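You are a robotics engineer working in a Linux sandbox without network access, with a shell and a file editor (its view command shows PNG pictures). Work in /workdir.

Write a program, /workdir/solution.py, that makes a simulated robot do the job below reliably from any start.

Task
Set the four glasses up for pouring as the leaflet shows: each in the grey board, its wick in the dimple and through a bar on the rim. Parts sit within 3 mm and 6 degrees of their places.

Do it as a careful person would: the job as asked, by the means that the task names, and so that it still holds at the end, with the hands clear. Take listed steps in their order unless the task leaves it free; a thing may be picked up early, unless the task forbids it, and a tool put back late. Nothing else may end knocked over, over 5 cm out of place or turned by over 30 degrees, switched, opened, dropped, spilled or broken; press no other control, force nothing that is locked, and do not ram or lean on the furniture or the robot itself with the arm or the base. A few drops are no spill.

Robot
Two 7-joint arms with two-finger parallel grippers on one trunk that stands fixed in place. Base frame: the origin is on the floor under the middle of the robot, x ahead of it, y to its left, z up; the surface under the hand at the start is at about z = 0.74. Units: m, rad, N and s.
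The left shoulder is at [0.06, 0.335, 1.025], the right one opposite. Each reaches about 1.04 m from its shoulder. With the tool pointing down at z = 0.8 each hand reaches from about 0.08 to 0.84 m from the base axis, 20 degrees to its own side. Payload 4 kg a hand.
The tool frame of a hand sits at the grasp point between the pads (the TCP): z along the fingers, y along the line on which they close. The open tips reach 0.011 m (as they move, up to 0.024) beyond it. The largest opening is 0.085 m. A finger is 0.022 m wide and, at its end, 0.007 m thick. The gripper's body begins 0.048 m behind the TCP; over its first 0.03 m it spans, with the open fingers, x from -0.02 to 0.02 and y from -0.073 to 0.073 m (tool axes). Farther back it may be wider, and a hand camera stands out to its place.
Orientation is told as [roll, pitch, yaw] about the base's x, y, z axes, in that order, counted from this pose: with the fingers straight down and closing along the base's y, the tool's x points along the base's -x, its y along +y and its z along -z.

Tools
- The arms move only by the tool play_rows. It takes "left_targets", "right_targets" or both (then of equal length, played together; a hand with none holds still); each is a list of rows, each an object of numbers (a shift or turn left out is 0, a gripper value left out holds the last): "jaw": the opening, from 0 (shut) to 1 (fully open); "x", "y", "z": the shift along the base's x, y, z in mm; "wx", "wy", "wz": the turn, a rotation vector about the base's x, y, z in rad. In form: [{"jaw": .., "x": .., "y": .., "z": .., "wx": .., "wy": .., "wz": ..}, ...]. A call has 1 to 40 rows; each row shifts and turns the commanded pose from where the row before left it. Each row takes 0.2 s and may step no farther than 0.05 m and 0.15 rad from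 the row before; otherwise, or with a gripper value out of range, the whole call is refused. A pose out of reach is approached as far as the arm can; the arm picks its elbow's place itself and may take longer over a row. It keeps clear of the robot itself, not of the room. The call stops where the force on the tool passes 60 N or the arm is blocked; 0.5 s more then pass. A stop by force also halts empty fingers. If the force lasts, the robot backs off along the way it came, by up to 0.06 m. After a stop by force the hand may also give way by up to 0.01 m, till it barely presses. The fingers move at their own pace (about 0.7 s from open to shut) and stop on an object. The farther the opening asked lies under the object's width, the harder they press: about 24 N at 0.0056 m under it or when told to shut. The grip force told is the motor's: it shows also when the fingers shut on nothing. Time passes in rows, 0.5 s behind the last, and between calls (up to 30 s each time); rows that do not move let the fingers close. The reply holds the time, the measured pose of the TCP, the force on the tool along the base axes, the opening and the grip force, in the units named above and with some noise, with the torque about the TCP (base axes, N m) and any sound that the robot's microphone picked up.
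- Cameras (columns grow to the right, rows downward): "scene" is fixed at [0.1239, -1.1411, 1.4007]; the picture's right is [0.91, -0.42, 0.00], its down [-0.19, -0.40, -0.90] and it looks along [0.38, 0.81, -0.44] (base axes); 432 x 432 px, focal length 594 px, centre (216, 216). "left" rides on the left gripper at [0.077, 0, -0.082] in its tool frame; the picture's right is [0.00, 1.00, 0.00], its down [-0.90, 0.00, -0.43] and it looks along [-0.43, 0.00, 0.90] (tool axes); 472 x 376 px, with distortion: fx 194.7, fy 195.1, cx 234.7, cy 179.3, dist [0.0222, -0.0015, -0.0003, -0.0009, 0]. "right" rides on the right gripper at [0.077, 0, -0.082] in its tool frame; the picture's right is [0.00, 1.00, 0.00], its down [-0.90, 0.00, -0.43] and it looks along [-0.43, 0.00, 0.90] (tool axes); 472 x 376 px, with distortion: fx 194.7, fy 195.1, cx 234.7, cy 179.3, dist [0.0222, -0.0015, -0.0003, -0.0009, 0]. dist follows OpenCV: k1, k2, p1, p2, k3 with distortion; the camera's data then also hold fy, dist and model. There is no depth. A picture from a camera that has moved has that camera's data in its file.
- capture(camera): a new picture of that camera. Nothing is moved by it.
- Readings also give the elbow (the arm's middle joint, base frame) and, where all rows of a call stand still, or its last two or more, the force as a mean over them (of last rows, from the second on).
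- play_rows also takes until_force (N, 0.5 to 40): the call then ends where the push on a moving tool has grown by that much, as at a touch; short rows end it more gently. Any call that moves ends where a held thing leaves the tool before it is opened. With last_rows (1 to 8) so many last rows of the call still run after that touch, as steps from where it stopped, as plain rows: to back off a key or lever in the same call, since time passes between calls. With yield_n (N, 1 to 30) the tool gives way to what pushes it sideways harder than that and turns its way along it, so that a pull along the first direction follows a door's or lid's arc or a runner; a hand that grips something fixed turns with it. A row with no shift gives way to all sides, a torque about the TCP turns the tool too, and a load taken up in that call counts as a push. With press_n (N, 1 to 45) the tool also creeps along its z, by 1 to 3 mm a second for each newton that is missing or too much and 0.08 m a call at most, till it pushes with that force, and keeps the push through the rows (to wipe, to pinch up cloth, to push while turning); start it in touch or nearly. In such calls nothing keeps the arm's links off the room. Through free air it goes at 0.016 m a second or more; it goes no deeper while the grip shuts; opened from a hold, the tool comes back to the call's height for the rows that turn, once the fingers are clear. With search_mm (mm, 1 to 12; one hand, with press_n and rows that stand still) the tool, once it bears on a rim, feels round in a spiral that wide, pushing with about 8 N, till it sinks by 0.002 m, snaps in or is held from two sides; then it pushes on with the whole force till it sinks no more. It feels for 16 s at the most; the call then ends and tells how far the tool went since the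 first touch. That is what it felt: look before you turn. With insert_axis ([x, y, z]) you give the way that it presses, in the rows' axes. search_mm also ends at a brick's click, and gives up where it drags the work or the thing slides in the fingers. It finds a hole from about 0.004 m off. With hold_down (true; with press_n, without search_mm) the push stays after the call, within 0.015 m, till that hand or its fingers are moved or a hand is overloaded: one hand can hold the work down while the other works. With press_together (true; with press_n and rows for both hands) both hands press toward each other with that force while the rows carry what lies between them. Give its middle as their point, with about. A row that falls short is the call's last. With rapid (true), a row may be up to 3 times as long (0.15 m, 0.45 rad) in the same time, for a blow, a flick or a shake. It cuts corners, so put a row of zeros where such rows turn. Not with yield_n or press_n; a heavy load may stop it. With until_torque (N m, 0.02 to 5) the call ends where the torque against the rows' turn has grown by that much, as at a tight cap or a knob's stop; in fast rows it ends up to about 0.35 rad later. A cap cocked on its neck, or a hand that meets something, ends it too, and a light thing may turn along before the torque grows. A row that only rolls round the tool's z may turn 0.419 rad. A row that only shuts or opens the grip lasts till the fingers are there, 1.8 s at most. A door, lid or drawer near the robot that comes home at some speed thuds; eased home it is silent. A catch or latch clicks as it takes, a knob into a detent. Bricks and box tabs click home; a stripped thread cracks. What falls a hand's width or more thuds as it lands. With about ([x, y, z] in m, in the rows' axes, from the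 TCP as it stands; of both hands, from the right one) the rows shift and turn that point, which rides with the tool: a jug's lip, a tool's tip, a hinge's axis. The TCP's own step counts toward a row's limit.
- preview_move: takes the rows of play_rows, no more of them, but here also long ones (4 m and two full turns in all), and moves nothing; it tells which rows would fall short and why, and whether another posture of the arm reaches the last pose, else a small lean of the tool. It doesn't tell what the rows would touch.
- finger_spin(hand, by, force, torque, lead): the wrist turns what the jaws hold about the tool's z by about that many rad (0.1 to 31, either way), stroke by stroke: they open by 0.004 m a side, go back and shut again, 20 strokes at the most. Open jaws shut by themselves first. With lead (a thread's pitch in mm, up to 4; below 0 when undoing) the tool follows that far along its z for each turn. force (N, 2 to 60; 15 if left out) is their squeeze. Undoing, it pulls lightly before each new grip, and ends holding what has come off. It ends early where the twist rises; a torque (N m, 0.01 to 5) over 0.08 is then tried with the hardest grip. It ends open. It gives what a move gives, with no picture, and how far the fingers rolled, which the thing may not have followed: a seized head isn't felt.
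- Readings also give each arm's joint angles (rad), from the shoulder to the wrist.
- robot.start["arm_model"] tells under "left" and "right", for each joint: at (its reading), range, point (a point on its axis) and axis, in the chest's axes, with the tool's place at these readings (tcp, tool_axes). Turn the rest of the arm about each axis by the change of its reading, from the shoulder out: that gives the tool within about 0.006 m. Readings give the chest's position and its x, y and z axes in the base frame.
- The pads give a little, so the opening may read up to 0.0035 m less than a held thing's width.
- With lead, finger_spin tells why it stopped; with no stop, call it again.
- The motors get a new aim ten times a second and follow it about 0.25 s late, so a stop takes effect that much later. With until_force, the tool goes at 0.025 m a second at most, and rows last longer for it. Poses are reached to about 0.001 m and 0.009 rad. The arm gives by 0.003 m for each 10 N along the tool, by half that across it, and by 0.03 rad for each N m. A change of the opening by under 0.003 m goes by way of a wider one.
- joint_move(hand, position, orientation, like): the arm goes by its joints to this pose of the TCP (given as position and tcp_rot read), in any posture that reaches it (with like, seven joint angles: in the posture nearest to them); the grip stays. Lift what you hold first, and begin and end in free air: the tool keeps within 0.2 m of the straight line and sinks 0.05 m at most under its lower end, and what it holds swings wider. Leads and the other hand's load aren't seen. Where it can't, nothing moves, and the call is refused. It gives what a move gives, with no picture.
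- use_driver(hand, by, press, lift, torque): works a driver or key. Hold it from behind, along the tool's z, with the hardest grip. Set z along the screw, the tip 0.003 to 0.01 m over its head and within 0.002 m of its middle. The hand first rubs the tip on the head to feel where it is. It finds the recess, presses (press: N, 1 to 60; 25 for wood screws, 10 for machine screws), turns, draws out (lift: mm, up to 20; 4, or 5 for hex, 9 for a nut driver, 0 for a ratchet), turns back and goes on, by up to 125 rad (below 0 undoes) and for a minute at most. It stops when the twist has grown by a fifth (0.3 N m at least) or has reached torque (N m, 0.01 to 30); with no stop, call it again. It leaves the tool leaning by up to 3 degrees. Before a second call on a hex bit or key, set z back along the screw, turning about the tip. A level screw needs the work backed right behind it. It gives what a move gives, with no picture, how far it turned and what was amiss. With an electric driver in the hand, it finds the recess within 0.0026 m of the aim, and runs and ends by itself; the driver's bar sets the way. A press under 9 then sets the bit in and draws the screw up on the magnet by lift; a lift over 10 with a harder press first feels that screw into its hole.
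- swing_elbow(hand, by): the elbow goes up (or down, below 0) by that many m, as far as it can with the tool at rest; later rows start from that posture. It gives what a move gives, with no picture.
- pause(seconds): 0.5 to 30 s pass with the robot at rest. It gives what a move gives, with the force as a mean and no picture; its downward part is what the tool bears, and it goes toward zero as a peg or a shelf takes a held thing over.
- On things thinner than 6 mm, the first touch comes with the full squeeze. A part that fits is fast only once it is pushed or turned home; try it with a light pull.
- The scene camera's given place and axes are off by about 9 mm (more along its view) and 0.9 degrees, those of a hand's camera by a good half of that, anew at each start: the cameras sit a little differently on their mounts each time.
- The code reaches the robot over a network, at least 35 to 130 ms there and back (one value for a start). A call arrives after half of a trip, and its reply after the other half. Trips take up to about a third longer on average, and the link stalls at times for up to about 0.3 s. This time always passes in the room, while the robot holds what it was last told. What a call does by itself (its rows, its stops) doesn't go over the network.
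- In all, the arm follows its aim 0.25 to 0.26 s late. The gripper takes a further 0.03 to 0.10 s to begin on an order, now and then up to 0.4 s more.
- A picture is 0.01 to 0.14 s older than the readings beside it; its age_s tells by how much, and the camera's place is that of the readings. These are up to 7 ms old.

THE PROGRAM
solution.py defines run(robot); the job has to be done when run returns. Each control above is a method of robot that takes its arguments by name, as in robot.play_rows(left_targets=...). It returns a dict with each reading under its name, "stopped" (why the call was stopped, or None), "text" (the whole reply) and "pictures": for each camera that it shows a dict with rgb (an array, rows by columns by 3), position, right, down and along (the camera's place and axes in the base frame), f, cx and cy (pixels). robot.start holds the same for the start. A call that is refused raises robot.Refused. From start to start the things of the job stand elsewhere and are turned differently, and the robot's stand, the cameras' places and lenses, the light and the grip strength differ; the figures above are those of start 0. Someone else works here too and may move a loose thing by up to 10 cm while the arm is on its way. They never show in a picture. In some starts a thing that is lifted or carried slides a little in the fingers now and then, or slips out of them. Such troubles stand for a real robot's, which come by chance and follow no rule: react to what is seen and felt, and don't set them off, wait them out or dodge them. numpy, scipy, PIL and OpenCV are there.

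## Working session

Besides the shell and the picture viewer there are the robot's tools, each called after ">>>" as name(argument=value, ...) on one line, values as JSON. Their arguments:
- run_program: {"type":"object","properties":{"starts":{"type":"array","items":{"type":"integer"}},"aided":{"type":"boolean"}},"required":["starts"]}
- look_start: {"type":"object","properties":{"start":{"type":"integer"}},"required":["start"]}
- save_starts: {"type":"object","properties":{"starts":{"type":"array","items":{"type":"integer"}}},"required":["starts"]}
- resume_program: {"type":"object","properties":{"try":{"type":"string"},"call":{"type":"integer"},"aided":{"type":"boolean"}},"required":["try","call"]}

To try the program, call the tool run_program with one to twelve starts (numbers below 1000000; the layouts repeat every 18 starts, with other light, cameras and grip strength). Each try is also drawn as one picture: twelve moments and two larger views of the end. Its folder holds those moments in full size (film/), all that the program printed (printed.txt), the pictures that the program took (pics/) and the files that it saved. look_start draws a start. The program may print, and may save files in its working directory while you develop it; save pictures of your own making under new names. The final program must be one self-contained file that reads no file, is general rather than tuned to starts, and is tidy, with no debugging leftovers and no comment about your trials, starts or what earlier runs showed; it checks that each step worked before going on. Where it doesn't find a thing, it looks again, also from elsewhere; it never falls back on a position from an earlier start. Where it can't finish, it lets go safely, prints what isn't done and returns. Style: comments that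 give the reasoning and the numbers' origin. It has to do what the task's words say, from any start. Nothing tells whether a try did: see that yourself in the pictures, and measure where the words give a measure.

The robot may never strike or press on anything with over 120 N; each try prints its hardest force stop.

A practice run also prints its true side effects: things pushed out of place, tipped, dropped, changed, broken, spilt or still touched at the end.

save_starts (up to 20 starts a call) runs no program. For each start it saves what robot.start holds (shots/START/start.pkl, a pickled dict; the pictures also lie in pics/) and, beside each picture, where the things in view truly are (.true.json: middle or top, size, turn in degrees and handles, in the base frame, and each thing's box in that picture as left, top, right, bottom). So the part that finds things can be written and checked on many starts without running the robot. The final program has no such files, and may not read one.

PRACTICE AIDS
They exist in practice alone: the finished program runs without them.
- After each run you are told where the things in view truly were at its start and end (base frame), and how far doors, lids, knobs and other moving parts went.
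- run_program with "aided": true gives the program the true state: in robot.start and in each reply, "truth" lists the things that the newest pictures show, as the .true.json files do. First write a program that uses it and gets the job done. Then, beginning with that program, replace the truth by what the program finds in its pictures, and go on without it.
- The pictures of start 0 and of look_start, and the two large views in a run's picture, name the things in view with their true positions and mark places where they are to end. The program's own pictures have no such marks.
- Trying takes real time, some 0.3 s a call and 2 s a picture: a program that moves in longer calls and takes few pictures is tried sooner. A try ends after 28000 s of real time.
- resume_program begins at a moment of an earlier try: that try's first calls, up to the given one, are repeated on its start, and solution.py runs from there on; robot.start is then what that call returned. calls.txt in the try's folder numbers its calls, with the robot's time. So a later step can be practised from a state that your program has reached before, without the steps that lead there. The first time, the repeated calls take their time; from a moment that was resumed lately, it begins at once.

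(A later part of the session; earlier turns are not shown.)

```bash
cd /workdir; cat src/c_fit.py src/d_map.py src/d_stray.py
```

```text
SURE = dict(board=0.2, amber=0.35, frosted=0.35, seated=0.13, wick=0.2, stub=0.4, bar=0.33, stray=0.3)
OUTLINES = dict(board=("warm", -0.15), amber=("red", 0.1), frosted=("b", 0.15), bar=("blue", -0.1))


def step_probes(layer, points, normals, reach, contrast):
    """Probes for an edge: the layer is higher inside than outside."""
    return layer, np.stack([points - normals * reach, points + normals * reach]), np.array([1, -1]) / contrast


def ridge_probes(layer, points, normals, reach, contrast):
    """Probes for a line: the layer is higher on it than beside it (lower, if contrast is negative)."""
    spots = np.stack([points, points - normals * reach, points + normals * reach])
    return layer, spots, np.array([1, -0.5, -0.5]) / contrast


def rectangle(size, spacing):
    """Points on the sides of a box's top, away from the corners, and their outward normals."""
    points, normals = [], []
    for out, along in ((0, 1), (1, 0)):
        count = max(5, round(size[along] / spacing))
        for sign, place in itertools.product((-1, 1), np.linspace(-0.5, 0.5, count) * (size[along] - 0.008)):
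            normals.append(sign * np.eye(3)[out])
            points.append(normals[-1] * size[out] / 2 + np.eye(3)[along] * place + UP * size[2])
    return np.array(points), np.array(normals)


def outline(kind, eye, count):
    """Points on a thing's outline as seen from eye, and the outward normals there; all in the thing's frame."""
    ahead = UP * SIZES[kind][2] / 2 - eye
    across = np.linalg.svd(ahead[None])[2][1:].T
    cones = []
    for piece in pieces(kind):
        shadow = (piece - eye) @ across / ((piece - eye) @ ahead)[:, None]
        hull = cv2.convexHull(shadow.astype(np.float32), returnPoints=False)[:, 0]
        starts, ends = piece[hull], piece[np.roll(hull, -1)]
        normals = np.cross(starts - eye, ends - eye)
        normals *= (np.sign(normals @ (eye - piece.mean(0))) / norm(normals))[:, None]
        cones.append((starts, ends, normals, norm(shadow[hull] - shadow[np.roll(hull, -1)])))
    starts, ends, normals, lengths = map(np.concatenate, zip(*cones))
    places = np.interp((np.arange(count) + 0.5) / count * lengths.sum(), np.r_[0, lengths.cumsum()], np.arange(len(lengths) + 1))
    edge = places.astype(int)
    points, normals = starts[edge] + (ends - starts)[edge] * (places % 1)[:, None], normals[edge]
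    # Where one piece lies in front of another, its edge is no part of the outline.
    covered = np.any([((points + normals * 0.001 - eye) @ cone[2].T).max(1) < 0 for cone in cones], 0)
    return points[~covered], normals[~covered]


def outline_probes(kind, view, pose):
    """Probes for a thing in any attitude, with the layer in which all its faces differ from table and board."""
    eye = pose.inverse()(view.camera.p)
    layer, contrast = OUTLINES[kind]
    return [step_probes(layer, *outline(kind, eye, 100 if kind == "board" else 60), 1.5 * norm(eye) / view.focal[0], contrast)]


def probes(kind, view, pose):
    eye = pose.inverse()(view.camera.p)
    pixel = norm(eye - UP * SIZES[kind][2] * (kind != "wick")) / view.focal[0]
    if kind in ORDER:
        ring = circle(48)
        contrast = 0.1 if kind == "frosted" else -0.1
        rim = ridge_probes("b", ring * RIM_RADIUS + UP * GLASS[2], ring, 0.0015 + 1.7 * pixel, contrast)
        near = ring[(ring @ eye > 0.035) & (ring @ eye > 0.5 * norm(eye[:2]))]
        layer, contrast = ("b", 0.15) if kind == "frosted" else ("red", 0.08)
        return [rim, step_probes(layer, near * GLASS[0] / 2, near, 2.5 * pixel, contrast)]
    if kind == "wick":
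        ring = circle(24)
        return [step_probes(layer, ring * TAB_RADIUS + UP * 0.001, ring, 1.5 * pixel, contrast)
                for layer, contrast in (("b", 0.4), ("blue", 0.15))]
    if kind == "board":
        return outline_probes(kind, view, pose)
    return [step_probes("yellow", *rectangle(SIZES[kind], 0.008), 1.5 * pixel, 0.1)]


def agreement(view, probe, turns, shifts, held):
    """For many poses at once: each probe's verdict from -1 to 1, NaN where it is hidden."""
    layer, spots, weights = probe
    values = view.read(layer, np.einsum("mij,knj->mkni", turns, spots, optimize=True) + shifts[:, None, None], held)
    signal = np.einsum("mkn,k->mn", values, weights)
    return signal / (1 + abs(signal))


def fit(views, kind, guess, spans, held=False, model=probes):
    """The pose near guess that best explains the pictures, and how well it does (0 to 1)."""
    frame = views[0].tool @ Pose(UP * 0.012) if held else Pose(guess.p)
    local = frame.inverse() @ guess
    tests = [(view, probe) for view in views for probe in model(kind, view, guess)]
    free = np.flatnonzero(spans)
    random = np.random.default_rng(0)
    trials = random.uniform(-1, 1, (1200, len(free)))
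    trials[0] = 0
    for _ in range(12):
        moves = np.zeros((len(trials), 6))
        moves[:, free] = trials * np.array(spans)[free]
        turned = frame.R @ turn(moves[:, 3:])
        turns, shifts = turned @ local.R, frame(moves[:, :3]) + turned @ local.p
        verdicts = np.hstack([agreement(view, probe, turns, shifts, held) for view, probe in tests])
        scores = np.nansum(verdicts, 1) / np.maximum(np.isfinite(verdicts).sum(1), 0.5 * verdicts.shape[1])
        ranks = np.argsort(0.01 * (trials ** 2).sum(1) - scores)[:16]
        best, offsets = ranks[0], trials[ranks] - trials[ranks[0]]
        trials = np.vstack([trials[best], trials[best] + random.normal(0, 0.3, (160, len(ranks))) @ offsets])
    return Pose(shifts[best], turns[best]), scores[best]


def stem_probes(view, pose, heights):
    eye = pose.inverse()(view.camera.p)
    pixel = norm(eye - UP * heights.mean()) / view.focal[0]
    return ridge_probes("thin", heights[:, None] * UP, unit(np.cross(UP, eye)), 0.0015 + 2 * pixel, 0.4)


def stub_probes(kind, view, pose):
    """The end of a wick that shows above a bar."""
    return [stem_probes(view, pose, np.linspace(0.072, WICK[2] - 0.001, 16))]


def stray_probes(kind, view, pose):
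    """Probes for a part in any attitude."""
    if kind != "wick":
        return outline_probes(kind, view, pose)
    return [stem_probes(view, pose, np.linspace(0.004, WICK[2] - 0.001, 40))]


def flat(shift, yaw=0):
    """The spans of a search in which a part stays on the ground."""
    return [shift, shift, 0, 0, 0, yaw]


def calibrate(views, board):
    """The camera's true seat on the hand and the board's pose, from the board's outline in many views."""
    points, normals = rectangle(BOARD, 0.008)
    points = points - UP * 0.001

    def poses(state):
        return Pose(state[:3], turn(state[3:6])), board @ Pose([*state[6:8], 0], turn(UP * state[8]))

    def edges(view, pose, reach):
        offsets = np.linspace(-reach, reach, 41)
        spots, outward = pose(points), normals @ pose.R.T
        profiles = view.read("warm", spots[:, None] + offsets[:, None] * outward[:, None])
        slopes = ndimage.gaussian_filter1d(profiles, 0.0006 * 20 / reach, order=1, axis=1)
        usable = np.isfinite(slopes).all(1) & (((view.camera.p - spots) * outward).sum(1) < 0)
        slopes = np.nan_to_num(slopes)
        peak = np.maximum(slopes - 0.6 * slopes.max(1, keepdims=True), 0) + 1e-12
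        found = spots + outward * (peak @ offsets / peak.sum(1))[:, None]
        usable &= view.read("board", found - outward * 0.005) > 0.5
        usable &= view.read("table", found + outward * 0.005) > 0.5
        return usable, view.camera.inverse()(found[usable])

    def misses(state, sightings):
        mount, pose = poses(state)
        errors = []
        for view, (usable, rays) in zip(views, sightings):
            camera = pose.inverse() @ view.nominal @ mount
            way = rays @ camera.R.T
            hits = camera.p + way * ((points[0, 2] - camera.p[2]) / way[:, 2])[:, None]
            errors.append(((hits - points[usable]) * normals[usable]).sum(1) / norm(rays) * view.focal[0])
        return np.concatenate(errors)

    state = np.zeros(9)
    for reach in (0.02, 0.008, 0.005, 0.005):
        for view in views:
            view.remount(poses(state)[0])
        sightings = [edges(view, poses(state)[1], reach) for view in views]
        if sum(len(rays) for _, rays in sightings) < 150:
            raise Trouble("too little of the board's outline shows")
        result = optimize.least_squares(misses, state, args=(sightings,), loss="soft_l1", f_scale=0.2, x_scale=1e-3)
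        state = result.x
    if np.median(abs(result.fun)) > 0.5:
        raise Trouble("the views of the board do not agree")
    return poses(state)[0]


CELL = 0.002
CELLS = grid(np.arange(0.30, 1.10, CELL), np.arange(-0.72, 0.38, CELL), [0])[:, :, 0]


def cell_of(points):
    index = np.round((points[..., :2] - CELLS[0, 0, :2]) / CELL).astype(np.int32)
    return np.clip(index, 0, np.array(CELLS.shape[:2], np.int32) - 1)


def mosaic(views, layer, height):
    """A layer seen from straight above, for things at that height. Steep views count most."""
    points = CELLS + UP * height
    total, weights = np.zeros((2, *points.shape[:2]))
    for view in views:
        values = view.read(layer, points)
        weight = ((view.camera.p[2] - height) / norm(points - view.camera.p)) ** 10 * np.isfinite(values)
        total += weight * np.nan_to_num(values)
        weights += weight
    return (total / (weights + 1e-9)).astype(np.float32)


def bare_table(views):
    """Where any view sees the table top itself."""
    bare = np.max([np.nan_to_num(view.read("table", CELLS + UP * TABLE)) for view in views], 0)
    return cv2.medianBlur(bare.astype(np.float32), 3)


def outside(u, v, kind):
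    """How far a point of the top view lies outside the part's outline."""
    length, width, _ = SIZES[kind]
    return np.hypot(u, v) - width / 2 if kind in ORDER else np.maximum(abs(u) - length / 2, abs(v) - width / 2)


def table_top(bare):
    """Each cell's distance from the table's edge, negative off the table."""
    patches, labels, stats, _ = cv2.connectedComponentsWithStats(cv2.erode((bare > 0.5).astype(np.uint8), None, iterations=3))
    if patches < 2:
        raise Trouble("the table does not show")
    hull = cv2.convexHull(cv2.findNonZero((labels == 1 + stats[1:, cv2.CC_STAT_AREA].argmax()).astype(np.uint8)))
    top = cv2.fillConvexPoly(np.zeros(bare.shape, np.uint8), hull, 1)
    return (ndimage.distance_transform_edt(top) - ndimage.distance_transform_edt(1 - top) + 3) * CELL


def matches(image, allowed, kind, yaws, least):
    """Poses on the allowed cells, best first, where the image is high inside the part's outline and low round it."""
    half = int((np.hypot(*SIZES[kind][:2]) / 2 + 0.016) / CELL)
    offsets = grid(*[np.arange(-half, half + 1) * CELL] * 2)
    scores = []
    for yaw in yaws:
        u, v = np.moveaxis(offsets @ turn(UP * yaw)[:2, :2], -1, 0)
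        distance = outside(u, v, kind)
        counted = v < 0.04 - LEAFLET[1] / 2 if kind == "leaflet" else True
        inner, band = (distance < -0.001) & counted, (distance > 0.003) & (distance < 0.014) & counted
        scores.append(cv2.filter2D(image, -1, inner / inner.sum() - band / band.sum(), borderType=cv2.BORDER_CONSTANT))
    score, which = np.max(scores, 0) * allowed, np.argmax(scores, 0)
    found = []
    while score.max() > least and len(found) < 8:
        cell = np.unravel_index(score.argmax(), score.shape)
        found.append(Pose(CELLS[cell] + UP * TABLE, turn(UP * yaws[which[cell]])))
        local = found[-1].inverse()(CELLS)
        score[outside(local[..., 0], local[..., 1], kind) < 0.4 * SIZES[kind][1]] = 0
    return found


class Relief:
    """How high things stand over each cell of the table."""

    def __init__(self, things):
        clouds = [thing.pose(piece) for thing in things for piece in pieces(thing.kind)]
        self.heights = np.full(CELLS.shape[:2], TABLE, np.float32)
        for piece in sorted(clouds, key=lambda piece: piece[:, 2].max()):
            hull = cv2.convexHull(np.ascontiguousarray(cell_of(piece)[:, ::-1]))
            cv2.fillConvexPoly(self.heights, hull, piece[:, 2].max())
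        self.widened = {}

    def within(self, margin):
        """The greatest height within margin of each cell."""
        if margin not in self.widened:
            self.widened[margin] = cv2.dilate(self.heights, disc(round(margin / CELL)))
        return self.widened[margin]

    def lift(self, points, margin):
        """How far the points must rise to pass over everything within margin of them."""
        cells = cell_of(points)
        return (self.within(margin)[cells[..., 0], cells[..., 1]] - points[..., 2]).max(-1)


# ----------------------------------------------------------------------- parts that have fallen

TRACES = dict(amber="amber", frosted="frosted", wick="stem", bar="wood")      # the layer that shows each kind
# The attitudes in which a part comes to rest on level ground. A wick lies on its tab's edge and its end.
LIES = dict(amber=[turn(Y * tip * DEG) for tip in (0, 90, 180)],
            wick=[turn(Y * tip * DEG) for tip in (0, 93.6)],
            bar=[turn(X * tip * DEG) for tip in (0, 90, 180, 270)])
LIES["frosted"] = LIES["amber"]


def hunches(views, kind, known, table, low, high, pitch):
    """Poses between the corners low and high, best first, in which the part fills a place that looks like it.

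    Each view votes for or against each voxel, unless a known thing or the floor shows there.
    """
    voxels = grid(*[np.arange(start, end, pitch, dtype=np.float32) for start, end in zip(low, high)])
    clouds = [thing.pose(piece) for thing in known for piece in pieces(thing.kind)]
    votes = 0
    for view in views:
        telling = view.covered([table], 0) & ~view.covered(clouds, 2) & ~view.hidden
        votes = votes + np.nan_to_num(view.sample((2 * view.layers[TRACES[kind]] - 1) * telling, voxels))
    spots, size = voxels[votes > 1.2], np.array(SIZES[kind])
    if len(spots) < 5:
        return []
    # Any two such voxels may lie on the part's long axis.
    random = np.random.default_rng(0)
    first, second = spots[random.integers(len(spots), size=(2, 500000))]
    pairs = np.flatnonzero(abs(norm(second - first) / size.max() - 0.6) < 0.4)[:30000]
    along = unit(second[pairs] - first[pairs])
    across = unit(np.cross(along, random.normal(size=along.shape)))
    turns = np.roll(np.stack([along, across, np.cross(along, across)], -1), size.argmax(), -1)
    middles = (first[pairs] + second[pairs]) / 2 + along * random.normal(0, 0.15 * size.max(), (len(pairs), 1))
    core = grid(*[np.linspace(-0.45, 0.45, 9) * side if side == size.max() else [-0.3 * side, 0.3 * side]
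                  for side in size]).reshape(-1, 3)
    places = (middles[:, None] + core @ turns.transpose(0, 2, 1) - low) / pitch
    scores = ndimage.map_coordinates(votes, np.moveaxis(places, -1, 0), order=1, mode="grid-constant", cval=-1).mean(1)
    return [Pose(middles[i], turns[i]) @ Pose(-UP * size[2] / 2) for i in np.argsort(-scores)[:24] if scores[i] > 0.4]


def settle(kind, pose):
    """The pose made exact where it is nearly one of rest, since the fingertips must pass 1 mm over the table."""
    middle, R = pose(UP * SIZES[kind][2] / 2), pose.R
    if kind != "bar":       # round about its axis, so its y may be laid level
        R = turn(UP * np.arctan2(R[1, 2], R[0, 2])) @ turn(Y * pose.tilt)
    for lie in LIES[kind]:
        level = Pose(R=R @ lie.T)
        if level.tilt < (5 if kind == "wick" else 10) * DEG:
            R = turn(UP * level.yaw) @ lie
            break
    pose = Pose(middle, R) @ Pose(-UP * SIZES[kind][2] / 2)
    clearance = pose(np.vstack(pieces(kind)))[:, 2].min() - TABLE
    return pose.shifted(-UP * clearance * (clearance < 0.005))


def fit_stray(views, kind, guesses):
    """The best of many fits in all six freedoms, and its quality. The probes follow the pose from pass to pass."""
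    fits = [(guess, 0) for guess in guesses]
    for keep, shift in ((len(fits), 0.008), (6, 0.005), (3, 0.003)):
        spans = [shift] * 3 + [shift / (0.08 if kind == "wick" else 0.02)] * 3
        fits = sorted((fit(views, kind, pose, spans, model=stray_probes) for pose, _ in fits[:keep]),
                      key=lambda entry: -entry[1])
    return fits[0] if fits else (None, 0)
```

```bash
cd /workdir; cat src/e_arm.py src/f_bench.py src/g_plan.py
```

```text
# ---------------------------------------------------------------------------------------- the arm

FLIP = np.diag([1.0, -1, -1])                 # tool axes with the fingers down and the camera ahead
READING_ZERO = np.diag([-1.0, 1, -1])         # tool axes at which tcp_rot reads zero
CAMERA = np.array([0.077, 0, -0.082])         # in the tool frame
SHOULDER = np.array([0.06, -0.335, 1.025])
WRIST = 0.3095                                # from the TCP back to the wrist's bend (arm_model)
REACH = 0.722                                 # shoulder to wrist: the links' 0.735, less a margin
FULL_GAP = 0.085


def attitude(azimuth, lean, roll=0):
    """The tool's axes with its camera toward azimuth and its fingers leaning that way from straight down."""
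    return Rotation.from_euler("ZXY", [azimuth, roll, -lean]).as_matrix() @ FLIP


def angles(R):
    """The inverse of attitude(). The azimuth is cut at -110 degrees, where the last joint's travel ends."""
    azimuth, roll, pitch = Rotation.from_matrix(R @ FLIP).as_euler("ZXY")
    return np.array([wrap(azimuth - 70 * DEG) + 70 * DEG, -pitch, roll])


def stretch(tool):
    """How far the wrist is from the shoulder."""
    return norm(tool(-UP * WRIST) - SHOULDER)


def between(start, end, share):
    first, last = angles(start.R), angles(end.R)
    return Pose(start.p + (end.p - start.p) * share, attitude(*(first + (last - first) * share)))


def course(start, end, step):
    """Poses that lead from start to end in steps of at most that length and 0.11 rad (a row may turn 0.15)."""
    turning = abs(angles(end.R) - angles(start.R)).sum()
    count = int(max(1, np.ceil(norm(end.p - start.p) / step), np.ceil(turning / 0.11)))
    return [between(start, end, (i + 1) / count) for i in range(count)]


def rows_along(path):
    steps = [np.r_[(end.p - start.p) * 1000, Rotation.from_matrix(end.R @ start.R.T).as_rotvec()]
             for start, end in zip(path, path[1:])]
    return [dict(zip(("x", "y", "z", "wx", "wy", "wz"), step.tolist())) for step in steps]


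# Above everything on the table, with the camera looking straight down; elbow up, wrist in mid travel.
HOME = Pose([0.46, -0.25, 1.03], attitude(0, 25 * DEG))
HOME_JOINTS = [0.35, 0.1, 0.0, 1.95, 0.15, 0.65, -0.35]


class Arm:
    """The right arm. It reaches the whole work place, so only its camera needs calibrating."""

    def __init__(self, robot):
        self.robot, self.mount, self.table_colour = robot, Pose(), None
        self.read(robot.start)

    def read(self, reply):
        turned = Rotation.from_euler("xyz", reply["right_tcp_rot"]).as_matrix()
        self.tool = Pose(reply["right_position"], turned @ READING_ZERO)
        self.gap, self.joints = reply["right_finger_gap"], reply["right_joint angles"]
        return reply.get("stopped")

    def move(self, *poses, step=0.035, gap=None, touch=None):
        """Goes through the poses. With touch (N) it ends at a contact, and tells whether there was one."""
        path = [self.tool]
        for pose in poses:
            path += course(path[-1], pose, step)
        rows = rows_along(path)
        if gap is not None:
            rows[0]["jaw"] = gap / FULL_GAP
        options = dict(until_force=touch) if touch else {}
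        for first in range(0, len(rows), 40):
            stopped = self.read(self.robot.play_rows(right_targets=rows[first:first + 40], **options))
            if stopped and not touch:
                raise Trouble(stopped)
            if stopped:
                return True
        return False

    def shift(self, by, **options):
        return self.move(self.tool.shifted(by), **options)

    def steer(self, point, target):
        """Brings a point of the tool frame to within 0.6 mm of target, which is what the joints' play allows."""
        for _ in range(8):
            miss = target - self.tool(point)
            if norm(miss * [1, 1, 0.5]) < 0.0006:
                return
            # A small miss is half play, and to correct all of it would swing the arm to and fro.
            miss *= 1 if norm(miss) > 0.002 else 0.5
            self.shift(miss, step=norm(miss) / 2.9)     # three rows: a single one overshoots
        if norm(target - self.tool(point)) > 0.003:
            raise Trouble("the arm does not reach its place")

    def rub(self, radius, force):
        """Presses down lightly, goes once round a circle and returns to its middle."""
        ring = circle(16) * radius
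        path = [self.tool.shifted(by) for by in (0, *ring, ring[0], 0, 0)]
        self.read(self.robot.play_rows(right_targets=rows_along(path), press_n=force, insert_axis=[0, 0, -1]))

    def grip(self, gap):
        self.read(self.robot.play_rows(right_targets=[dict(jaw=gap / FULL_GAP)]))

    def rest(self):
        self.read(self.robot.pause(seconds=0.5))

    def look(self):
        """A picture with the arm at rest, since a picture is older than the pose that comes with it."""
        for _ in range(4):
            before = self.tool
            self.rest()
            if norm(self.tool.p - before.p) < 0.001:
                break
        view = View(self.robot.capture(camera="right")["pictures"]["right"], self.tool, self.gap, self.mount)
        if self.table_colour is not None:
            view.classify(self.table_colour)
        return view

    def go_home(self):
        """Straight up out of whatever is round the fingers, then home, in the usual posture."""
        self.move(self.tool.shifted(UP * np.clip(1.0 - self.tool.p[2], 0, 0.15)), HOME)
        if norm(np.subtract(self.joints, HOME_JOINTS)) > 2 or norm(self.tool.p - HOME.p) > 0.01:
            reading = Rotation.from_matrix(HOME.R @ READING_ZERO).as_euler("xyz")
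            self.read(self.robot.joint_move(hand="right", position=HOME.p.tolist(), orientation=reading.tolist(),
                                            like=HOME_JOINTS))


def park_left(robot):
    """Takes the left hand out of the right one's way, high and beside its own shoulder."""
    shift = np.subtract([0.33, 0.45, 1.05], robot.start["left_position"]) * 1000
    count = int(norm(shift) / 35) + 1
    robot.play_rows(left_targets=[dict(zip("xyz", (shift / count).tolist()))] * count)


# ------------------------------------------------------------------------- what is on the table

class Slot:
    """A socket of the board, and those of its parts that have been seen to sit right."""

    def __init__(self, along, kind):
        self.along, self.kind = along, kind
        self.glass = self.wick = self.bar = None
        self.failures = 0

    def lacks(self):
        return [part for part in ("glass", "wick", "bar") if getattr(self, part) is None]


class Bench:
    """The fixtures, the loose parts and the slots, as the newest pictures show them."""

    def __init__(self):
        self.board = self.inland = self.room = None
        self.fixtures, self.loose = [], []
        self.slots = [Slot(along, kind) for along, kind in zip(SOCKETS, ORDER)]

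    def things(self, *but):
        placed = [thing for slot in self.slots for thing in (slot.glass, slot.wick, slot.bar) if thing]
        return [thing for thing in self.fixtures + self.loose + placed if thing not in but]

    def missing(self, kind):
        return COUNTS[kind] - sum(thing.kind == kind for thing in self.things())

    def socket(self, slot):
        return self.board.pose @ Pose([-slot.along, 0, SOCKET_FLOOR])

    def dimple(self, slot):
        return Pose(slot.glass.pose(UP * DIMPLE_FLOOR))

    def bar_seat(self, slot):
        """The leaflet shows each bar across the board."""
        return Pose(slot.glass.pose(UP * (GLASS[2] - BAR_FEET)), self.board.pose.R @ turn(UP * np.pi / 2))

    def find_fixtures(self, views):
        bare, grey = bare_table(views), mosaic(views, "board", TABLE + BOARD[2])
        self.inland = table_top(bare)
        # Four glasses hide half of the board's grey, hence the low bar for it.
        boards = matches(grey, self.inland > 0, "board", np.arange(-180, 0, 3) * DEG, 0.25)
        if not boards:
            raise Trouble("the board does not show")
        # The leaflet stands at the back of the table and faces the robot.
        leaflets = matches((1 - bare) * (1 - grey), CELLS[..., 0] > 0.6, "leaflet", np.arange(-136, -44, 2) * DEG, 0.7)
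        wood = mosaic(views, "wood", TABLE + REST[2])
        rests = matches(wood, self.inland > 0, "rest", np.arange(-180, 0, 4) * DEG, 0.5)
        self.board = Thing("board", boards[0])
        self.fixtures = [self.board] + [Thing("leaflet", pose) for pose in leaflets[:1]]
        self.fixtures += [Thing("rest", fit(views, "rest", pose, flat(0.004, 0.05))[0]) for pose in rests[:1]]

    def measure_board(self, views, span):
        pose, quality = fit(views, "board", self.board.pose, flat(span, span / 0.25))
        if quality < SURE["board"]:
            raise Trouble("the board is not where it was")
        self.board.pose = pose

    def measure_glass(self, slot, view):
        """A glass has about 1 mm of play in its socket, which is more than the tab has in the dimple."""
        pose, quality = fit([view], slot.kind, slot.glass.pose, flat(0.005))
        if quality < SURE[slot.kind]:
            raise Trouble("a glass in the board is not where it was")
        slot.glass.pose = pose

    def read_slot(self, slot, views):
        """Finds out what sits right in a slot. Seen from two sides, a part at a wrong height does not fit."""
        pose, quality = fit(views, slot.kind, self.socket(slot), flat(0.002))
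        # When its wick went in, the glass was measured from close above, which is better than this.
        if slot.wick and norm(pose.p - slot.glass.pose.p) < 0.004:
            pose = slot.glass.pose
        slot.glass = slot.wick = slot.bar = None
        if quality < SURE["seated"]:
            return
        slot.glass = Thing(slot.kind, pose)
        # The stem is on the glass's axis above a bar's height only if the tab lies flat in the dimple.
        pose, quality = fit(views, "wick", self.dimple(slot), [0, 0, 0, 0.04, 0.04, 0], model=stub_probes)
        if quality < SURE["stub"]:
            return
        slot.wick = Thing("wick", pose)
        seat = self.bar_seat(slot)
        pose, quality = fit(views, "bar", seat, flat(0.004, 0.15))
        # The task allows 3 mm and 6 degrees; the rest is left for the error of measuring.
        if quality > SURE["bar"] and norm(pose.p - seat.p) < 0.0025 and abs(wrap(pose.yaw - seat.yaw)) < 5 * DEG:
            slot.bar = Thing("bar", pose)

    def find_upright(self, views):
        """Finds the parts that stand as they should, on the table or in the wicks' rest."""
        wicks = [thing.pose.p for thing in self.loose if thing.kind == "wick" and not thing.astray]
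        wicks += [thing.pose([along, 0, POCKET_FLOOR]) for thing in self.fixtures if thing.kind == "rest"
                  for along in POCKETS]
        self.loose = []
        free = (self.inland > -0.03) & (Relief(self.fixtures).within(0.006) < TABLE + 0.001)
        seeds = [("wick", Pose(foot), flat(0.004)) for foot in wicks]
        for kind in ("amber", "frosted"):
            seeds += [(kind, pose, flat(0.015)) for pose in matches(mosaic(views, kind, TABLE + 0.035), free, kind, [0], 0.35)]
        wood = mosaic(views, "wood", TABLE + BAR[2])
        seeds += [("bar", pose, flat(0.004, 0.1)) for pose in matches(wood, free, "bar", np.arange(0, 180, 7.5) * DEG, 0.5)]
        fits = [(kind, *fit(nearest(views, guess.p), kind, guess, spans)) for kind, guess, spans in seeds]
        for kind, pose, quality in sorted(fits, key=lambda entry: -entry[2]):
            apart = all(norm((thing.pose.p - pose.p)[:2]) > 0.015 for thing in self.loose)
            if quality > SURE[kind] and apart and self.missing(kind):
                self.loose.append(Thing(kind, pose))
        known = Relief(self.things()).within(0.012) > TABLE + 0.001
        self.room = ndimage.distance_transform_edt(((bare_table(views) > 0.3) | known) & (self.inland > 0)) * CELL

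    def hunches(self, views, kind, dismissed, near=None):
        """Where a part that is not accounted for may be: anywhere over the table, or near that point."""
        table = CELLS[abs(self.inland - 0.004) < CELL] + UP * TABLE
        low, high, pitch = (table.min(0), table.max(0), 0.004) if near is None else (near - 0.08, near + 0.08, 0.002)
        # A wick that stands on the board is the highest that a part can reach.
        low[2], high[2] = TABLE, TABLE + BOARD[2] + WICK[2]
        return hunches(views, kind, self.things() + dismissed, table, low, high, pitch)

    def add_stray(self, kind, pose):
        """A part that has landed upright and away from the board can be used as it is."""
        thing = Thing(kind, settle(kind, pose))
        x, y, _ = self.board.pose.inverse()(thing.middle)
        thing.astray = thing.pose.tilt > DEG or outside(x, y, "board") < 0.02
        self.loose.append(thing)

    def free_spots(self, thing, near):
        """Places on the bare table, nearest first, with room for the part and the open fingers."""
        radius = thing.size[0] / 2 + 0.03
        free = (self.room > radius) & (Relief(self.things(thing)).within(radius) < TABLE + 0.001)
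        spots = CELLS[::12, ::12][free[::12, ::12]] + UP * TABLE
        return spots[np.argsort(norm(spots - near))]


# ------------------------------------------------------------------------------ grasps and ways

class Grasp:
    """The tool's pose in a part's frame, the part's width there, and the opening to come with."""

    def __init__(self, point, pad, azimuth, lean, width, opening):
        """The grasp puts the point pad of the tool frame on the part's point."""
        R = attitude(azimuth * DEG, lean * DEG)
        self.tool, self.width, self.opening = Pose(np.array(point) - R @ pad, R), width, opening


def grasps(kind):
    """Ways to hold an upright part so that the camera sees it and it can be put in its place."""
    if kind in ORDER:
        # Deep enough to bear a slide, with the tips clear of the board. A strong lean adds reach.
        return [Grasp([0, 0, 0.039], [0, 0, 0.008], azimuth, lean, GLASS[0], 0.075)
                for azimuth in range(0, 360, 15) for lean in (15, 25, 35, 45, 55, 65)]
    if kind == "wick":
        # The tips stay above the glass's rim. With more lean, the fingers would hide the tab.
        return [Grasp([0, 0, 0.081], [0.004, 0, 0.012], azimuth, 15, WICK[0], 0.03) for azimuth in range(0, 360, 15)]
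    found = []
    for azimuth, lean in itertools.product((0, 90, 180, 270), (15, 25, 35)):
        # By its sides, the tips must stay above the rim; by its ends they pass outside the glass.
        width, behind, height = (BAR[0], 0.006, 0.004) if azimuth % 180 else (BAR[1], 0.009, 0.0075)
        corner = turn(UP * azimuth * DEG) @ [-behind, 0, height]
        found.append(Grasp(corner, [-0.011, 0, fingertip(width)], azimuth, lean, width, width + 0.016))
    return found


def stray_grasps(kind):
    """Ways to hold a part that lies anyhow. A quarter turn about the closing line rights it or brings that nearer."""
    if kind in ORDER:
        return [Grasp([0, 0, height], [0, 0, 0.008], azimuth, lean, GLASS[0], 0.07)
                for height in (0.035, 0.047) for azimuth in range(0, 360, 30) for lean in range(-180, 180, 15)]
    if kind == "wick":
        # Near the tab, a lying wick's stem is 5 mm over the table; the tips' corner passes 3.3 mm beyond its axis.
        leans = np.arange(-135, 136, 15)
        corners = (0.0033 - 0.011 * abs(np.cos(leans * DEG))) / np.maximum(abs(np.sin(leans * DEG)), 0.5)
        return [Grasp([0, 0, height], [0, 0, fingertip(0) - beyond], azimuth, lean, WICK[0], 0.022)
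                for height in (0.035, 0.05, 0.065) for azimuth in (0, 180)
                for lean, beyond in zip(leans, corners) if abs(lean) >= 45] + [
                Grasp([0, 0, 0.085], [0, 0, 0.016], azimuth, lean, WICK[0], 0.022)
                for azimuth in range(0, 360, 30) for lean in range(-45, 46, 15)]
    # With the bar's middle 2.5 mm beyond the tips, these clear the table at a lean of 45 degrees either way.
    ends = [Grasp([0, 0, BAR[2] / 2], [0, 0, fingertip(BAR[0]) + 0.0025], azimuth, lean, BAR[0], FULL_GAP)
            for azimuth in (90, 270) for lean in range(-180, 180, 15)]
    sides = [Grasp([along, 0, 0.0105], [0, 0, fingertip(BAR[1]) - 0.001], azimuth, lean, BAR[1], 0.03)
             for along in (0, -0.025, 0.025) for azimuth in (0, 180) for lean in range(-180, 180, 15)]
    return ends + sides


def righting_goals(thing, spots):
    """Sets of goals for a stray part, best first: upright; else lying so that the next grasp can right it.

    That is on its side with its top toward the robot. Failing that, it is moved as it lies, and then falls flat.
    """
    spins = (90, 270) if thing.kind == "bar" else (0, 180)
    upright = [pose.R for pose in all_round(Pose())]
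    tipped = [[turn(UP * yaw * DEG) @ turn(-Y * tip * DEG) @ turn(UP * spin * DEG) for yaw in (-30, 0, 30) for spin in spins]
              for tip in (90, 180)]
    for turns in (upright, tipped[0], tipped[1] * (thing.kind == "bar"), [R @ thing.pose.R for R in upright]):
        rests = [Pose(R=R) @ Pose(-UP * thing.size[2] / 2) for R in turns]
        rests = [pose.shifted(-UP * pose(np.vstack(pieces(thing.kind)))[:, 2].min()) for pose in rests]
        yield [pose.shifted(spot) for spot in spots for pose in rests]


def strain(tool, opening, relief):
    """How awkward a pose of the hand is; infinite where it is out of reach or would touch something.

    A millimetre less of clearance counts like 5 degrees of lean or 33 degrees of azimuth.
    """
    azimuth, lean, roll = angles(tool.R) / DEG
    if stretch(tool.shifted(UP * 0.06)) > REACH or not -100 < azimuth < 200 or abs(roll) > 30 or abs(lean) > 66:
        return np.inf
    points = tool(hand_points(opening))
    for margin in (0.018, 0.012, 0.008, 0.004):
        if relief.lift(points, margin) < -0.001:
            return (0.018 - margin) * 1000 + 0.03 * abs(azimuth) + 0.2 * abs(lean - 15) + 0.2 * abs(roll)
    return np.inf


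def easiest_goal(grasp, goals, relief, origin):
    """Cost and goal. 10 cm more of carrying count like 3 mm less of clearance."""
    options = [(strain(goal @ grasp.tool, grasp.opening, relief) + 30 * norm(goal.p - origin), goal) for goal in goals]
    return min(options, key=lambda option: option[0], default=(np.inf, None))


def plan(thing, choices, goals, relief):
    """The cost of the easiest way to take a part to one of the goals, with its grasp and that goal."""
    options = [(strain(thing.pose @ grasp.tool, grasp.opening, relief), grasp) for grasp in choices]
    best = (np.inf, None, None)
    for cost, grasp in sorted(options, key=lambda option: option[0]):
        if cost >= best[0]:
            break
        more, goal = easiest_goal(grasp, goals, relief, thing.pose.p)
        if cost + more < best[0]:
            best = (cost + more, grasp, goal)
    return best


def all_round(pose):
    """The pose, turned about the vertical in steps of 15 degrees."""
    return [Pose(pose.p, turn(UP * yaw * DEG) @ pose.R) for yaw in range(0, 360, 15)]


def arch(way, points, relief, clearance):
    """Lifts a way so that the points pass that far clear of everything, rising and sinking only once."""
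    lifts = ndimage.maximum_filter1d([max(0, relief.lift(pose(points), 0.016) + clearance) for pose in way], 3)
    heights = lifts + [pose.p[2] for pose in way]
    heights = np.minimum(np.maximum.accumulate(heights), np.maximum.accumulate(heights[::-1])[::-1])
    return [Pose([*pose.p[:2], height], pose.R) for pose, height in zip(way, heights)]
```

```bash
cd /workdir; cat src/h_hand.py src/i_job.py
```

```text
# ------------------------------------------------------------------------------- handling parts

class Hand:
    """Moves among the things on the bench, and picks up, carries and puts down one part at a time."""

    def __init__(self, arm, bench):
        self.arm, self.bench = arm, bench
        self.held = self.grasp = self.in_hand = None

    @property
    def foot(self):
        """Where the held part's foot is."""
        return self.arm.tool(self.in_hand.p)

    def travel(self, goal, gap=None):
        """Goes to goal, or to as low above it as is safe.

        A load goes round things rather than over them, so that it would fall little and on nothing.
        """
        arm, start = self.arm, self.arm.tool
        relief, points = Relief(self.bench.things(self.held)), hand_points(round(max(gap or 0, arm.gap), 3))
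        detours = [(0.5, 0)]
        if self.held:
            points = np.vstack([points] + [self.in_hand(piece) for piece in pieces(self.held.kind)])
            detours += itertools.product((0.3, 0.8), (-0.12, -0.06, 0.06, 0.12))
        across = np.cross(UP, goal.p - start.p) / (norm((goal.p - start.p)[:2]) + 0.02)
        ways = []
        for share, aside in detours:
            via = between(start, goal, share).shifted(across * aside)
            # A load may slide by almost 3 cm before it leaves the fingers.
            way = arch([start] + course(start, via, 0.015) + course(via, goal, 0.015), points, relief,
                       0.03 if self.held else 0.02)
            over_table = min(self.bench.inland[tuple(cell_of(pose.p))] for pose in way[1:-1]) > 0.02
            if aside == 0 or (over_table and max(map(stretch, way)) < REACH):
                ways.append((np.mean([pose.p[2] for pose in way]) + 0.2 * abs(aside), way))
        way = min(ways, key=lambda entry: entry[0])[1]
        arm.move(*way, gap=gap)
        if norm(arm.tool.p - way[-1].p) > 0.006:
            arm.move(way[-1])
        if norm(arm.tool.p - way[-1].p) > 0.008:
            raise Trouble("the arm fell short of its goal")

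    def look_from(self, eye, azimuth=0, lean=25):
        """A picture from that place, or from as near as the arm reaches."""
        R = attitude(azimuth * DEG, lean * DEG)
        tool = Pose(eye - R @ CAMERA, R)
        while stretch(tool) > REACH - 0.01:
            tool = tool.shifted((SHOULDER - tool(-UP * WRIST)) * [0.01, 0.01, 0])
        self.travel(tool)
        return self.arm.look()

    def refind(self, thing):
        """Measures a part anew from where the hand stands, and tells how far it has moved."""
        spans = flat(0.008 if thing.kind == "wick" else 0.012, 0.2 if thing.kind == "bar" or thing.astray else 0)
        pose, quality = fit([self.arm.look()], thing.kind, thing.pose, spans, model=stray_probes if thing.astray else probes)
        if quality < SURE["stray" if thing.astray else thing.kind]:
            raise Trouble(f"the {NAMES[thing.kind]} is not where it was")
        before, thing.pose = thing.middle, pose
        return norm(thing.middle - before)

    def pick(self, thing, grasp):
        """Someone may move the part at any time, so it is measured from above and again between the fingers."""
        arm, name = self.arm, NAMES[thing.kind]
        self.travel((thing.pose @ grasp.tool).shifted(UP * 0.06), gap=grasp.opening)
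        if self.refind(thing) > 0.004 and self.refind(thing) > 0.0015:
            raise Trouble(f"the {name} is being moved")
        target = thing.pose @ grasp.tool
        arm.move(Pose([*target.p[:2], arm.tool.p[2]], target.R))
        if arm.move(target.shifted(UP * 0.002), touch=5):
            raise Trouble(f"the fingers met something on their way to the {name}")
        if self.refind(thing) > 0.004:
            raise Trouble(f"the {name} is being moved")
        arm.steer(np.zeros(3), (thing.pose @ grasp.tool).p)
        arm.grip(0)
        # The closing fingers centre and square the part between them.
        planned = grasp.tool.inverse()
        self.held, self.grasp = thing, grasp
        self.in_hand = Pose(arm.tool.inverse()(thing.pose.p) * [1, 0, 1] + planned.p * Y, planned.R)
        self.check_hold()
        arm.shift(UP * 0.025, step=0.008)
        self.check_hold()

    def check_hold(self):
        """The pads give, so the opening reads up to 3.5 mm under the part's width."""
        if not max(self.grasp.width - 0.004, 0.0012) < self.arm.gap < self.grasp.width + 0.003:
            raise Trouble(f"the {NAMES[self.held.kind]} is not held as it should be")

    def look_at_load(self, limit):
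        """Measures how the held part lies in the fingers; more than limit of sliding calls for a new grip."""
        self.check_hold()
        view, kind = self.arm.look(), self.held.kind
        expected = view.tool @ self.in_hand
        if kind in ORDER:
            pose, quality = fit([view], kind, expected.shifted(-UP * 0.006), [0.005, 0.001, 0.012, 0, 0, 0], held=True)
        elif kind == "wick":
            # Tab and bar are too small to tell their distance, so a slide downward shows as a shift across.
            pose, quality = fit([view], kind, expected, [0.006, 0.003, 0, 0, 0, 0], held=True)
        else:
            pose, quality = fit([view], kind, expected, [0.006, 0, 0, 0, 0, 0], held=True, model=outline_probes)
        if quality < SURE[kind]:
            raise Trouble(f"the {NAMES[kind]} has shifted in the fingers")
        if kind != "bar":       # a bar was measured better while it lay on the table
            self.in_hand = view.tool.inverse() @ pose
        if norm(pose.p - expected.p) > limit:
            raise Trouble(f"the {NAMES[kind]} has slid in the fingers")
        return view

    def carry(self, pose):
        self.travel(pose @ self.in_hand.inverse())
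        self.check_hold()

    def descend(self, foot, force):
        """Brings the held part's foot over that point and down to it, where nothing should be in its way."""
        self.arm.steer(self.in_hand.p, np.r_[foot[:2], self.foot[2]])
        if self.arm.shift(foot - self.foot, step=0.004, touch=force):
            raise Trouble(f"the {NAMES[self.held.kind]} met something on its way down")
        self.arm.steer(self.in_hand.p, foot)

    def touch_down(self, height, force, step):
        """Lowers the held part till it touches, at most to 3 mm under height; tells how far above that it stands."""
        self.arm.shift(UP * (height - 0.003 - self.foot[2]), step=step, touch=force)
        self.check_hold()
        return self.foot[2] - height

    def release(self):
        """Opens by 4 mm a side, which fits between neighbours, and rises clear."""
        self.held.pose = self.arm.tool @ self.in_hand
        self.arm.grip(min(self.grasp.width + 0.008, FULL_GAP))
        self.held = None
        self.arm.shift(UP * 0.055)

    def put_on_table(self, goal):
        """Lowers the load till it touches, wherever it may have slid to in the fingers."""
        thing = self.held
        self.travel(goal @ self.in_hand.inverse())
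        self.arm.shift(UP * (TABLE - self.arm.tool.p[2]), step=0.002, touch=2.5)
        self.release()
        thing.pose = goal

    def let_go(self):
        """Frees the hand after trouble: a part that is still held goes to the nearest free spot of the table."""
        if self.held:
            self.arm.rest()     # fingers that have lost their load need this long to shut
        if self.held and self.arm.gap > 0.0012:
            lie = Pose(R=(self.arm.tool @ self.in_hand).R)
            height = -lie(np.vstack(pieces(self.held.kind)))[:, 2].min()
            goals = [goal for spot in self.bench.free_spots(self.held, self.foot)[:20]
                     for goal in all_round(lie.shifted(spot + UP * height))]
            cost, goal = easiest_goal(self.grasp, goals, Relief(self.bench.things(self.held)), self.foot)
            try:
                if cost < np.inf:
                    self.put_on_table(goal)
            except Trouble as trouble:
                print("Setback:", trouble)
        if self.held and self.arm.gap > 0.0012:
            self.arm.shift(UP * (TABLE - self.arm.tool.p[2]), step=0.003, touch=3)
            self.release()
        self.held = None


# -------------------------------------------------------------------------------------- the job

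# Hand places from which the camera sees the whole table, each part from two places or more.
SURVEY = ((0.46, -0.45), (0.46, -0.19), (0.46, 0.07), (0.68, 0.06), (0.68, -0.19), (0.68, -0.45))
# Azimuth, lean, place along the board and height over the table. Turning the hand about
# tells a fault of the camera's seat from a fault of the board's place.
CALIBRATION = ((0, 20, 0, 0.24), (-60, 10, 0.06, 0.27), (0, 5, -0.04, 0.25), (80, 10, 0, 0.26),
               (120, -5, 0.04, 0.27), (40, 25, -0.05, 0.25))
AROUND = ((-0.11, 0), (-0.02, 0.12), (0.09, 0), (-0.02, -0.12))      # camera places round a suspect
WORK_PLACE = np.array([0.55, -0.3, TABLE])      # where the hand can lean far to all sides
TRIES = 6           # setbacks in a row, after which a slot is left as it is
ROUNDS = 7         # setbacks in all


class Job:
    def __init__(self, robot):
        self.arm, self.bench = Arm(robot), Bench()
        self.hand = Hand(self.arm, self.bench)
        self.refused, self.calibrated = robot.Refused, False

    def survey(self, count):
        """Looks the whole table over, each time from slightly other places."""
        arm, bench = self.arm, self.bench
        arm.go_home()
        offset = turn(UP * 2.4 * count) @ X * 0.025 * (count > 0)
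        views = []
        for place in SURVEY:
            arm.move(Pose(np.r_[place, HOME.p[2]] + offset, HOME.R), gap=FULL_GAP)
            views.append(arm.look())
        fresh = not self.calibrated
        if fresh:
            self.calibrate_camera(views)
        bench.find_fixtures(views)
        bench.measure_board(views, 0.01)
        if not fresh:
            self.inspect(*bench.slots)
        bench.find_upright(views)
        for kind in ("amber", "frosted", "bar", "wick"):        # the large first, as they would mislead about the small
            self.find_strays(kind, views)

    def find_strays(self, kind, views):
        """Takes a close look, from four sides, at each place where a missing part may be."""
        bench, dismissed = self.bench, []
        while bench.missing(kind) and len(dismissed) < 3:
            guesses = bench.hunches(views, kind, dismissed)
            if not guesses:
                return
            suspect = Thing(kind, guesses[0])
            close = [self.hand.look_from(np.r_[suspect.middle[:2] + offset, 0.995]) for offset in AROUND]
            pose, quality = fit_stray(close, kind, bench.hunches(close, kind, [], suspect.middle))
            if quality > SURE["stray"]:
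                bench.add_stray(kind, pose)
            else:
                dismissed.append(suspect)

    def right_strays(self):
        """Stands fallen parts up on the table, the upper ones first. One that cannot be gripped yet is left for later."""
        bench = self.bench
        for thing in sorted(bench.loose, key=lambda thing: -thing.middle[2]):
            for _ in range(4 * thing.astray):       # at worst: turned round, laid on its side, stood up
                spots, relief = bench.free_spots(thing, WORK_PLACE)[:40:5], Relief(bench.things(thing))
                plans = (plan(thing, stray_grasps(thing.kind), goals, relief) for goals in righting_goals(thing, spots))
                _, grasp, goal = next((entry for entry in plans if entry[0] < np.inf), (np.inf, None, None))
                if not grasp:
                    break
                self.hand.pick(thing, grasp)
                self.hand.put_on_table(goal)
                thing.pose = settle(thing.kind, goal)
                thing.astray = thing.pose.tilt > DEG
                if not thing.astray:
                    break

    def calibrate_camera(self, views):
        """The camera sits some 5 mm and half a degree off its given place, far more than the parts allow."""
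        arm, bench = self.arm, self.bench
        arm.table_colour = table_colour(views)
        for view in views:
            view.classify(arm.table_colour)
        bench.find_fixtures(views)
        close = [self.hand.look_from(bench.board.pose([along, 0, height]), azimuth, lean)
                 for azimuth, lean, along, height in CALIBRATION]
        arm.mount = calibrate(views + close, bench.board.pose)
        for view in views:
            view.remount(arm.mount)
        self.calibrated = True

    def inspect(self, *slots):
        """Looks at each slot from both sides, at a slant at which the wick's end stands out beside a bar."""
        for slot in slots:
            eyes = [self.bench.socket(slot).p + [-0.05, side, 0.24] for side in (-0.12, 0.12)]
            eyes.sort(key=lambda eye: norm(eye - self.arm.tool.p))
            self.bench.read_slot(slot, [self.hand.look_from(eye) for eye in eyes])

    def fetch(self, kind, goals, *beside):
        """Picks up the loose part of that kind that is easiest to take to one of the goals; returns that goal."""
        parts = [thing for thing in self.bench.loose if thing.kind == kind and not thing.astray]
        plans = [(*plan(part, grasps(kind), goals, Relief(self.bench.things(part, *beside))), part) for part in parts]
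        cost, grasp, goal, part = min(plans, key=lambda entry: entry[0], default=(np.inf, None, None, None))
        if cost == np.inf:
            raise Trouble(f"no {NAMES[kind]} shows within reach")
        self.hand.pick(part, grasp)
        return goal

    def seat_glass(self, slot):
        hand, bench = self.hand, self.bench
        goal = self.fetch(slot.kind, all_round(bench.socket(slot)))
        # A glass that has slid half out of the fingers may tilt; it can still be seated if a new grip is no better.
        limit = 0.008 if slot.failures < 2 else 0.02
        hand.look_at_load(limit)
        hand.carry(goal)
        bench.measure_board([hand.look_at_load(limit)], 0.006)
        floor = bench.socket(slot).p
        hand.descend(floor + UP * (BOARD[2] - SOCKET_FLOOR + 0.003), 5)
        if hand.touch_down(floor[2], 6, 0.003) > 0.003:
            raise Trouble("the glass does not enter its socket")
        self.leave(slot, "glass")

    def hover(self, slot, goal, height, limit):
        """Brings the load between the slot's glass and its neighbour, where one picture shows load and rim.

        The bright tab also stands out there against the board.
        """
        aside = self.bench.board.pose.R @ X * 0.04 * np.sign(slot.along) - X * 0.014
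        self.hand.carry(goal.shifted(aside + UP * height))
        self.bench.measure_glass(slot, self.hand.look_at_load(limit))

    def stand_wick(self, slot):
        hand, bench = self.hand, self.bench
        self.hover(slot, self.fetch("wick", all_round(bench.dimple(slot))), GLASS[2] + 0.016, 0.002)
        floor = bench.dimple(slot).p
        hand.descend(floor + UP * (DIMPLE_DEPTH + 0.003), 3)
        above = hand.touch_down(floor[2], 2, 0.001)
        # The tab has 0.75 mm of play. If it has landed on the dimple's edge, it drops in as it is slid round.
        for radius in (0.001, 0.002, 0.003):
            if above > DIMPLE_DEPTH * 0.4:
                self.arm.rub(radius, 2.5)
                above = hand.foot[2] - floor[2]
        if above > DIMPLE_DEPTH * 0.4:
            raise Trouble("the tab does not find the dimple")
        self.leave(slot, "wick")

    def lay_bar(self, slot):
        hand, bench = self.hand, self.bench
        seat = bench.bar_seat(slot)
        wick_end = DIMPLE_FLOOR + WICK[2] - GLASS[2]        # over the rim
        goal = self.fetch("bar", [seat, seat @ Pose(R=turn(UP * np.pi))], slot.wick, slot.glass)
        self.hover(slot, goal, wick_end + 0.02, 0.004)
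        seat = bench.bar_seat(slot).p
        # The countersink under the bar catches the wick's end from 3.5 mm off; the feet then go round the rim.
        hand.descend(seat + UP * (wick_end + BAR_FEET + 0.003), 2.5)
        hand.descend(seat + UP * (BAR_FEET + 0.003), 2.5)
        above = hand.touch_down(seat[2], 3, 0.002)
        if above > BAR_FEET / 2:
            raise Trouble("the bar does not settle on the rim")
        # Let go from just above, the bar is centred once more, and the opening tips cannot catch inside the rim.
        self.arm.steer(hand.in_hand.p, seat + UP * (above + 0.0018))
        self.leave(slot, "bar")

    def leave(self, slot, part):
        """Lets the held part go in its slot, and looks whether it sits right."""
        self.bench.loose.remove(self.hand.held)
        setattr(slot, part, self.hand.held)
        self.hand.release()
        self.inspect(slot)
        if part in slot.lacks():
            raise Trouble(f"the {part} does not sit right")

    def fill_slots(self):
        """In the leaflet's order: all glasses, then all wicks, then all bars."""
        for part, step in (("glass", self.seat_glass), ("wick", self.stand_wick), ("bar", self.lay_bar)):
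            for slot in self.bench.slots:
                if slot.lacks()[:1] == [part] and slot.failures < TRIES:
                    try:
                        step(slot)
                    except (Trouble, self.refused):
                        slot.failures += 1
                        raise
                    slot.failures = 0
        self.inspect(*self.bench.slots[::-1])
        if any(slot.lacks() and slot.failures < TRIES for slot in self.bench.slots):
            raise Trouble("a part has left its place")

    def work(self):
        """After any setback the hand is freed and the table is looked at anew, so no stale knowledge is used."""
        for count in range(ROUNDS):
            try:
                self.hand.let_go()
                self.survey(count)
                self.right_strays()
                self.fill_slots()
                break
            except (Trouble, self.refused) as trouble:
                print("Setback:", trouble)
        try:
            self.hand.let_go()
            self.arm.go_home()
        except (Trouble, self.refused) as trouble:
            print("The hand could not withdraw:", trouble)


def run(robot):
    park_left(robot)
    job = Job(robot)
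    job.work()
    undone = [f"socket {number} from the left lacks its {', '.join(slot.lacks())}"
              for number, slot in enumerate(job.bench.slots, 1) if slot.lacks()]
    print("Not done: " + "; ".join(undone) if undone else "All four glasses are set up.")
```

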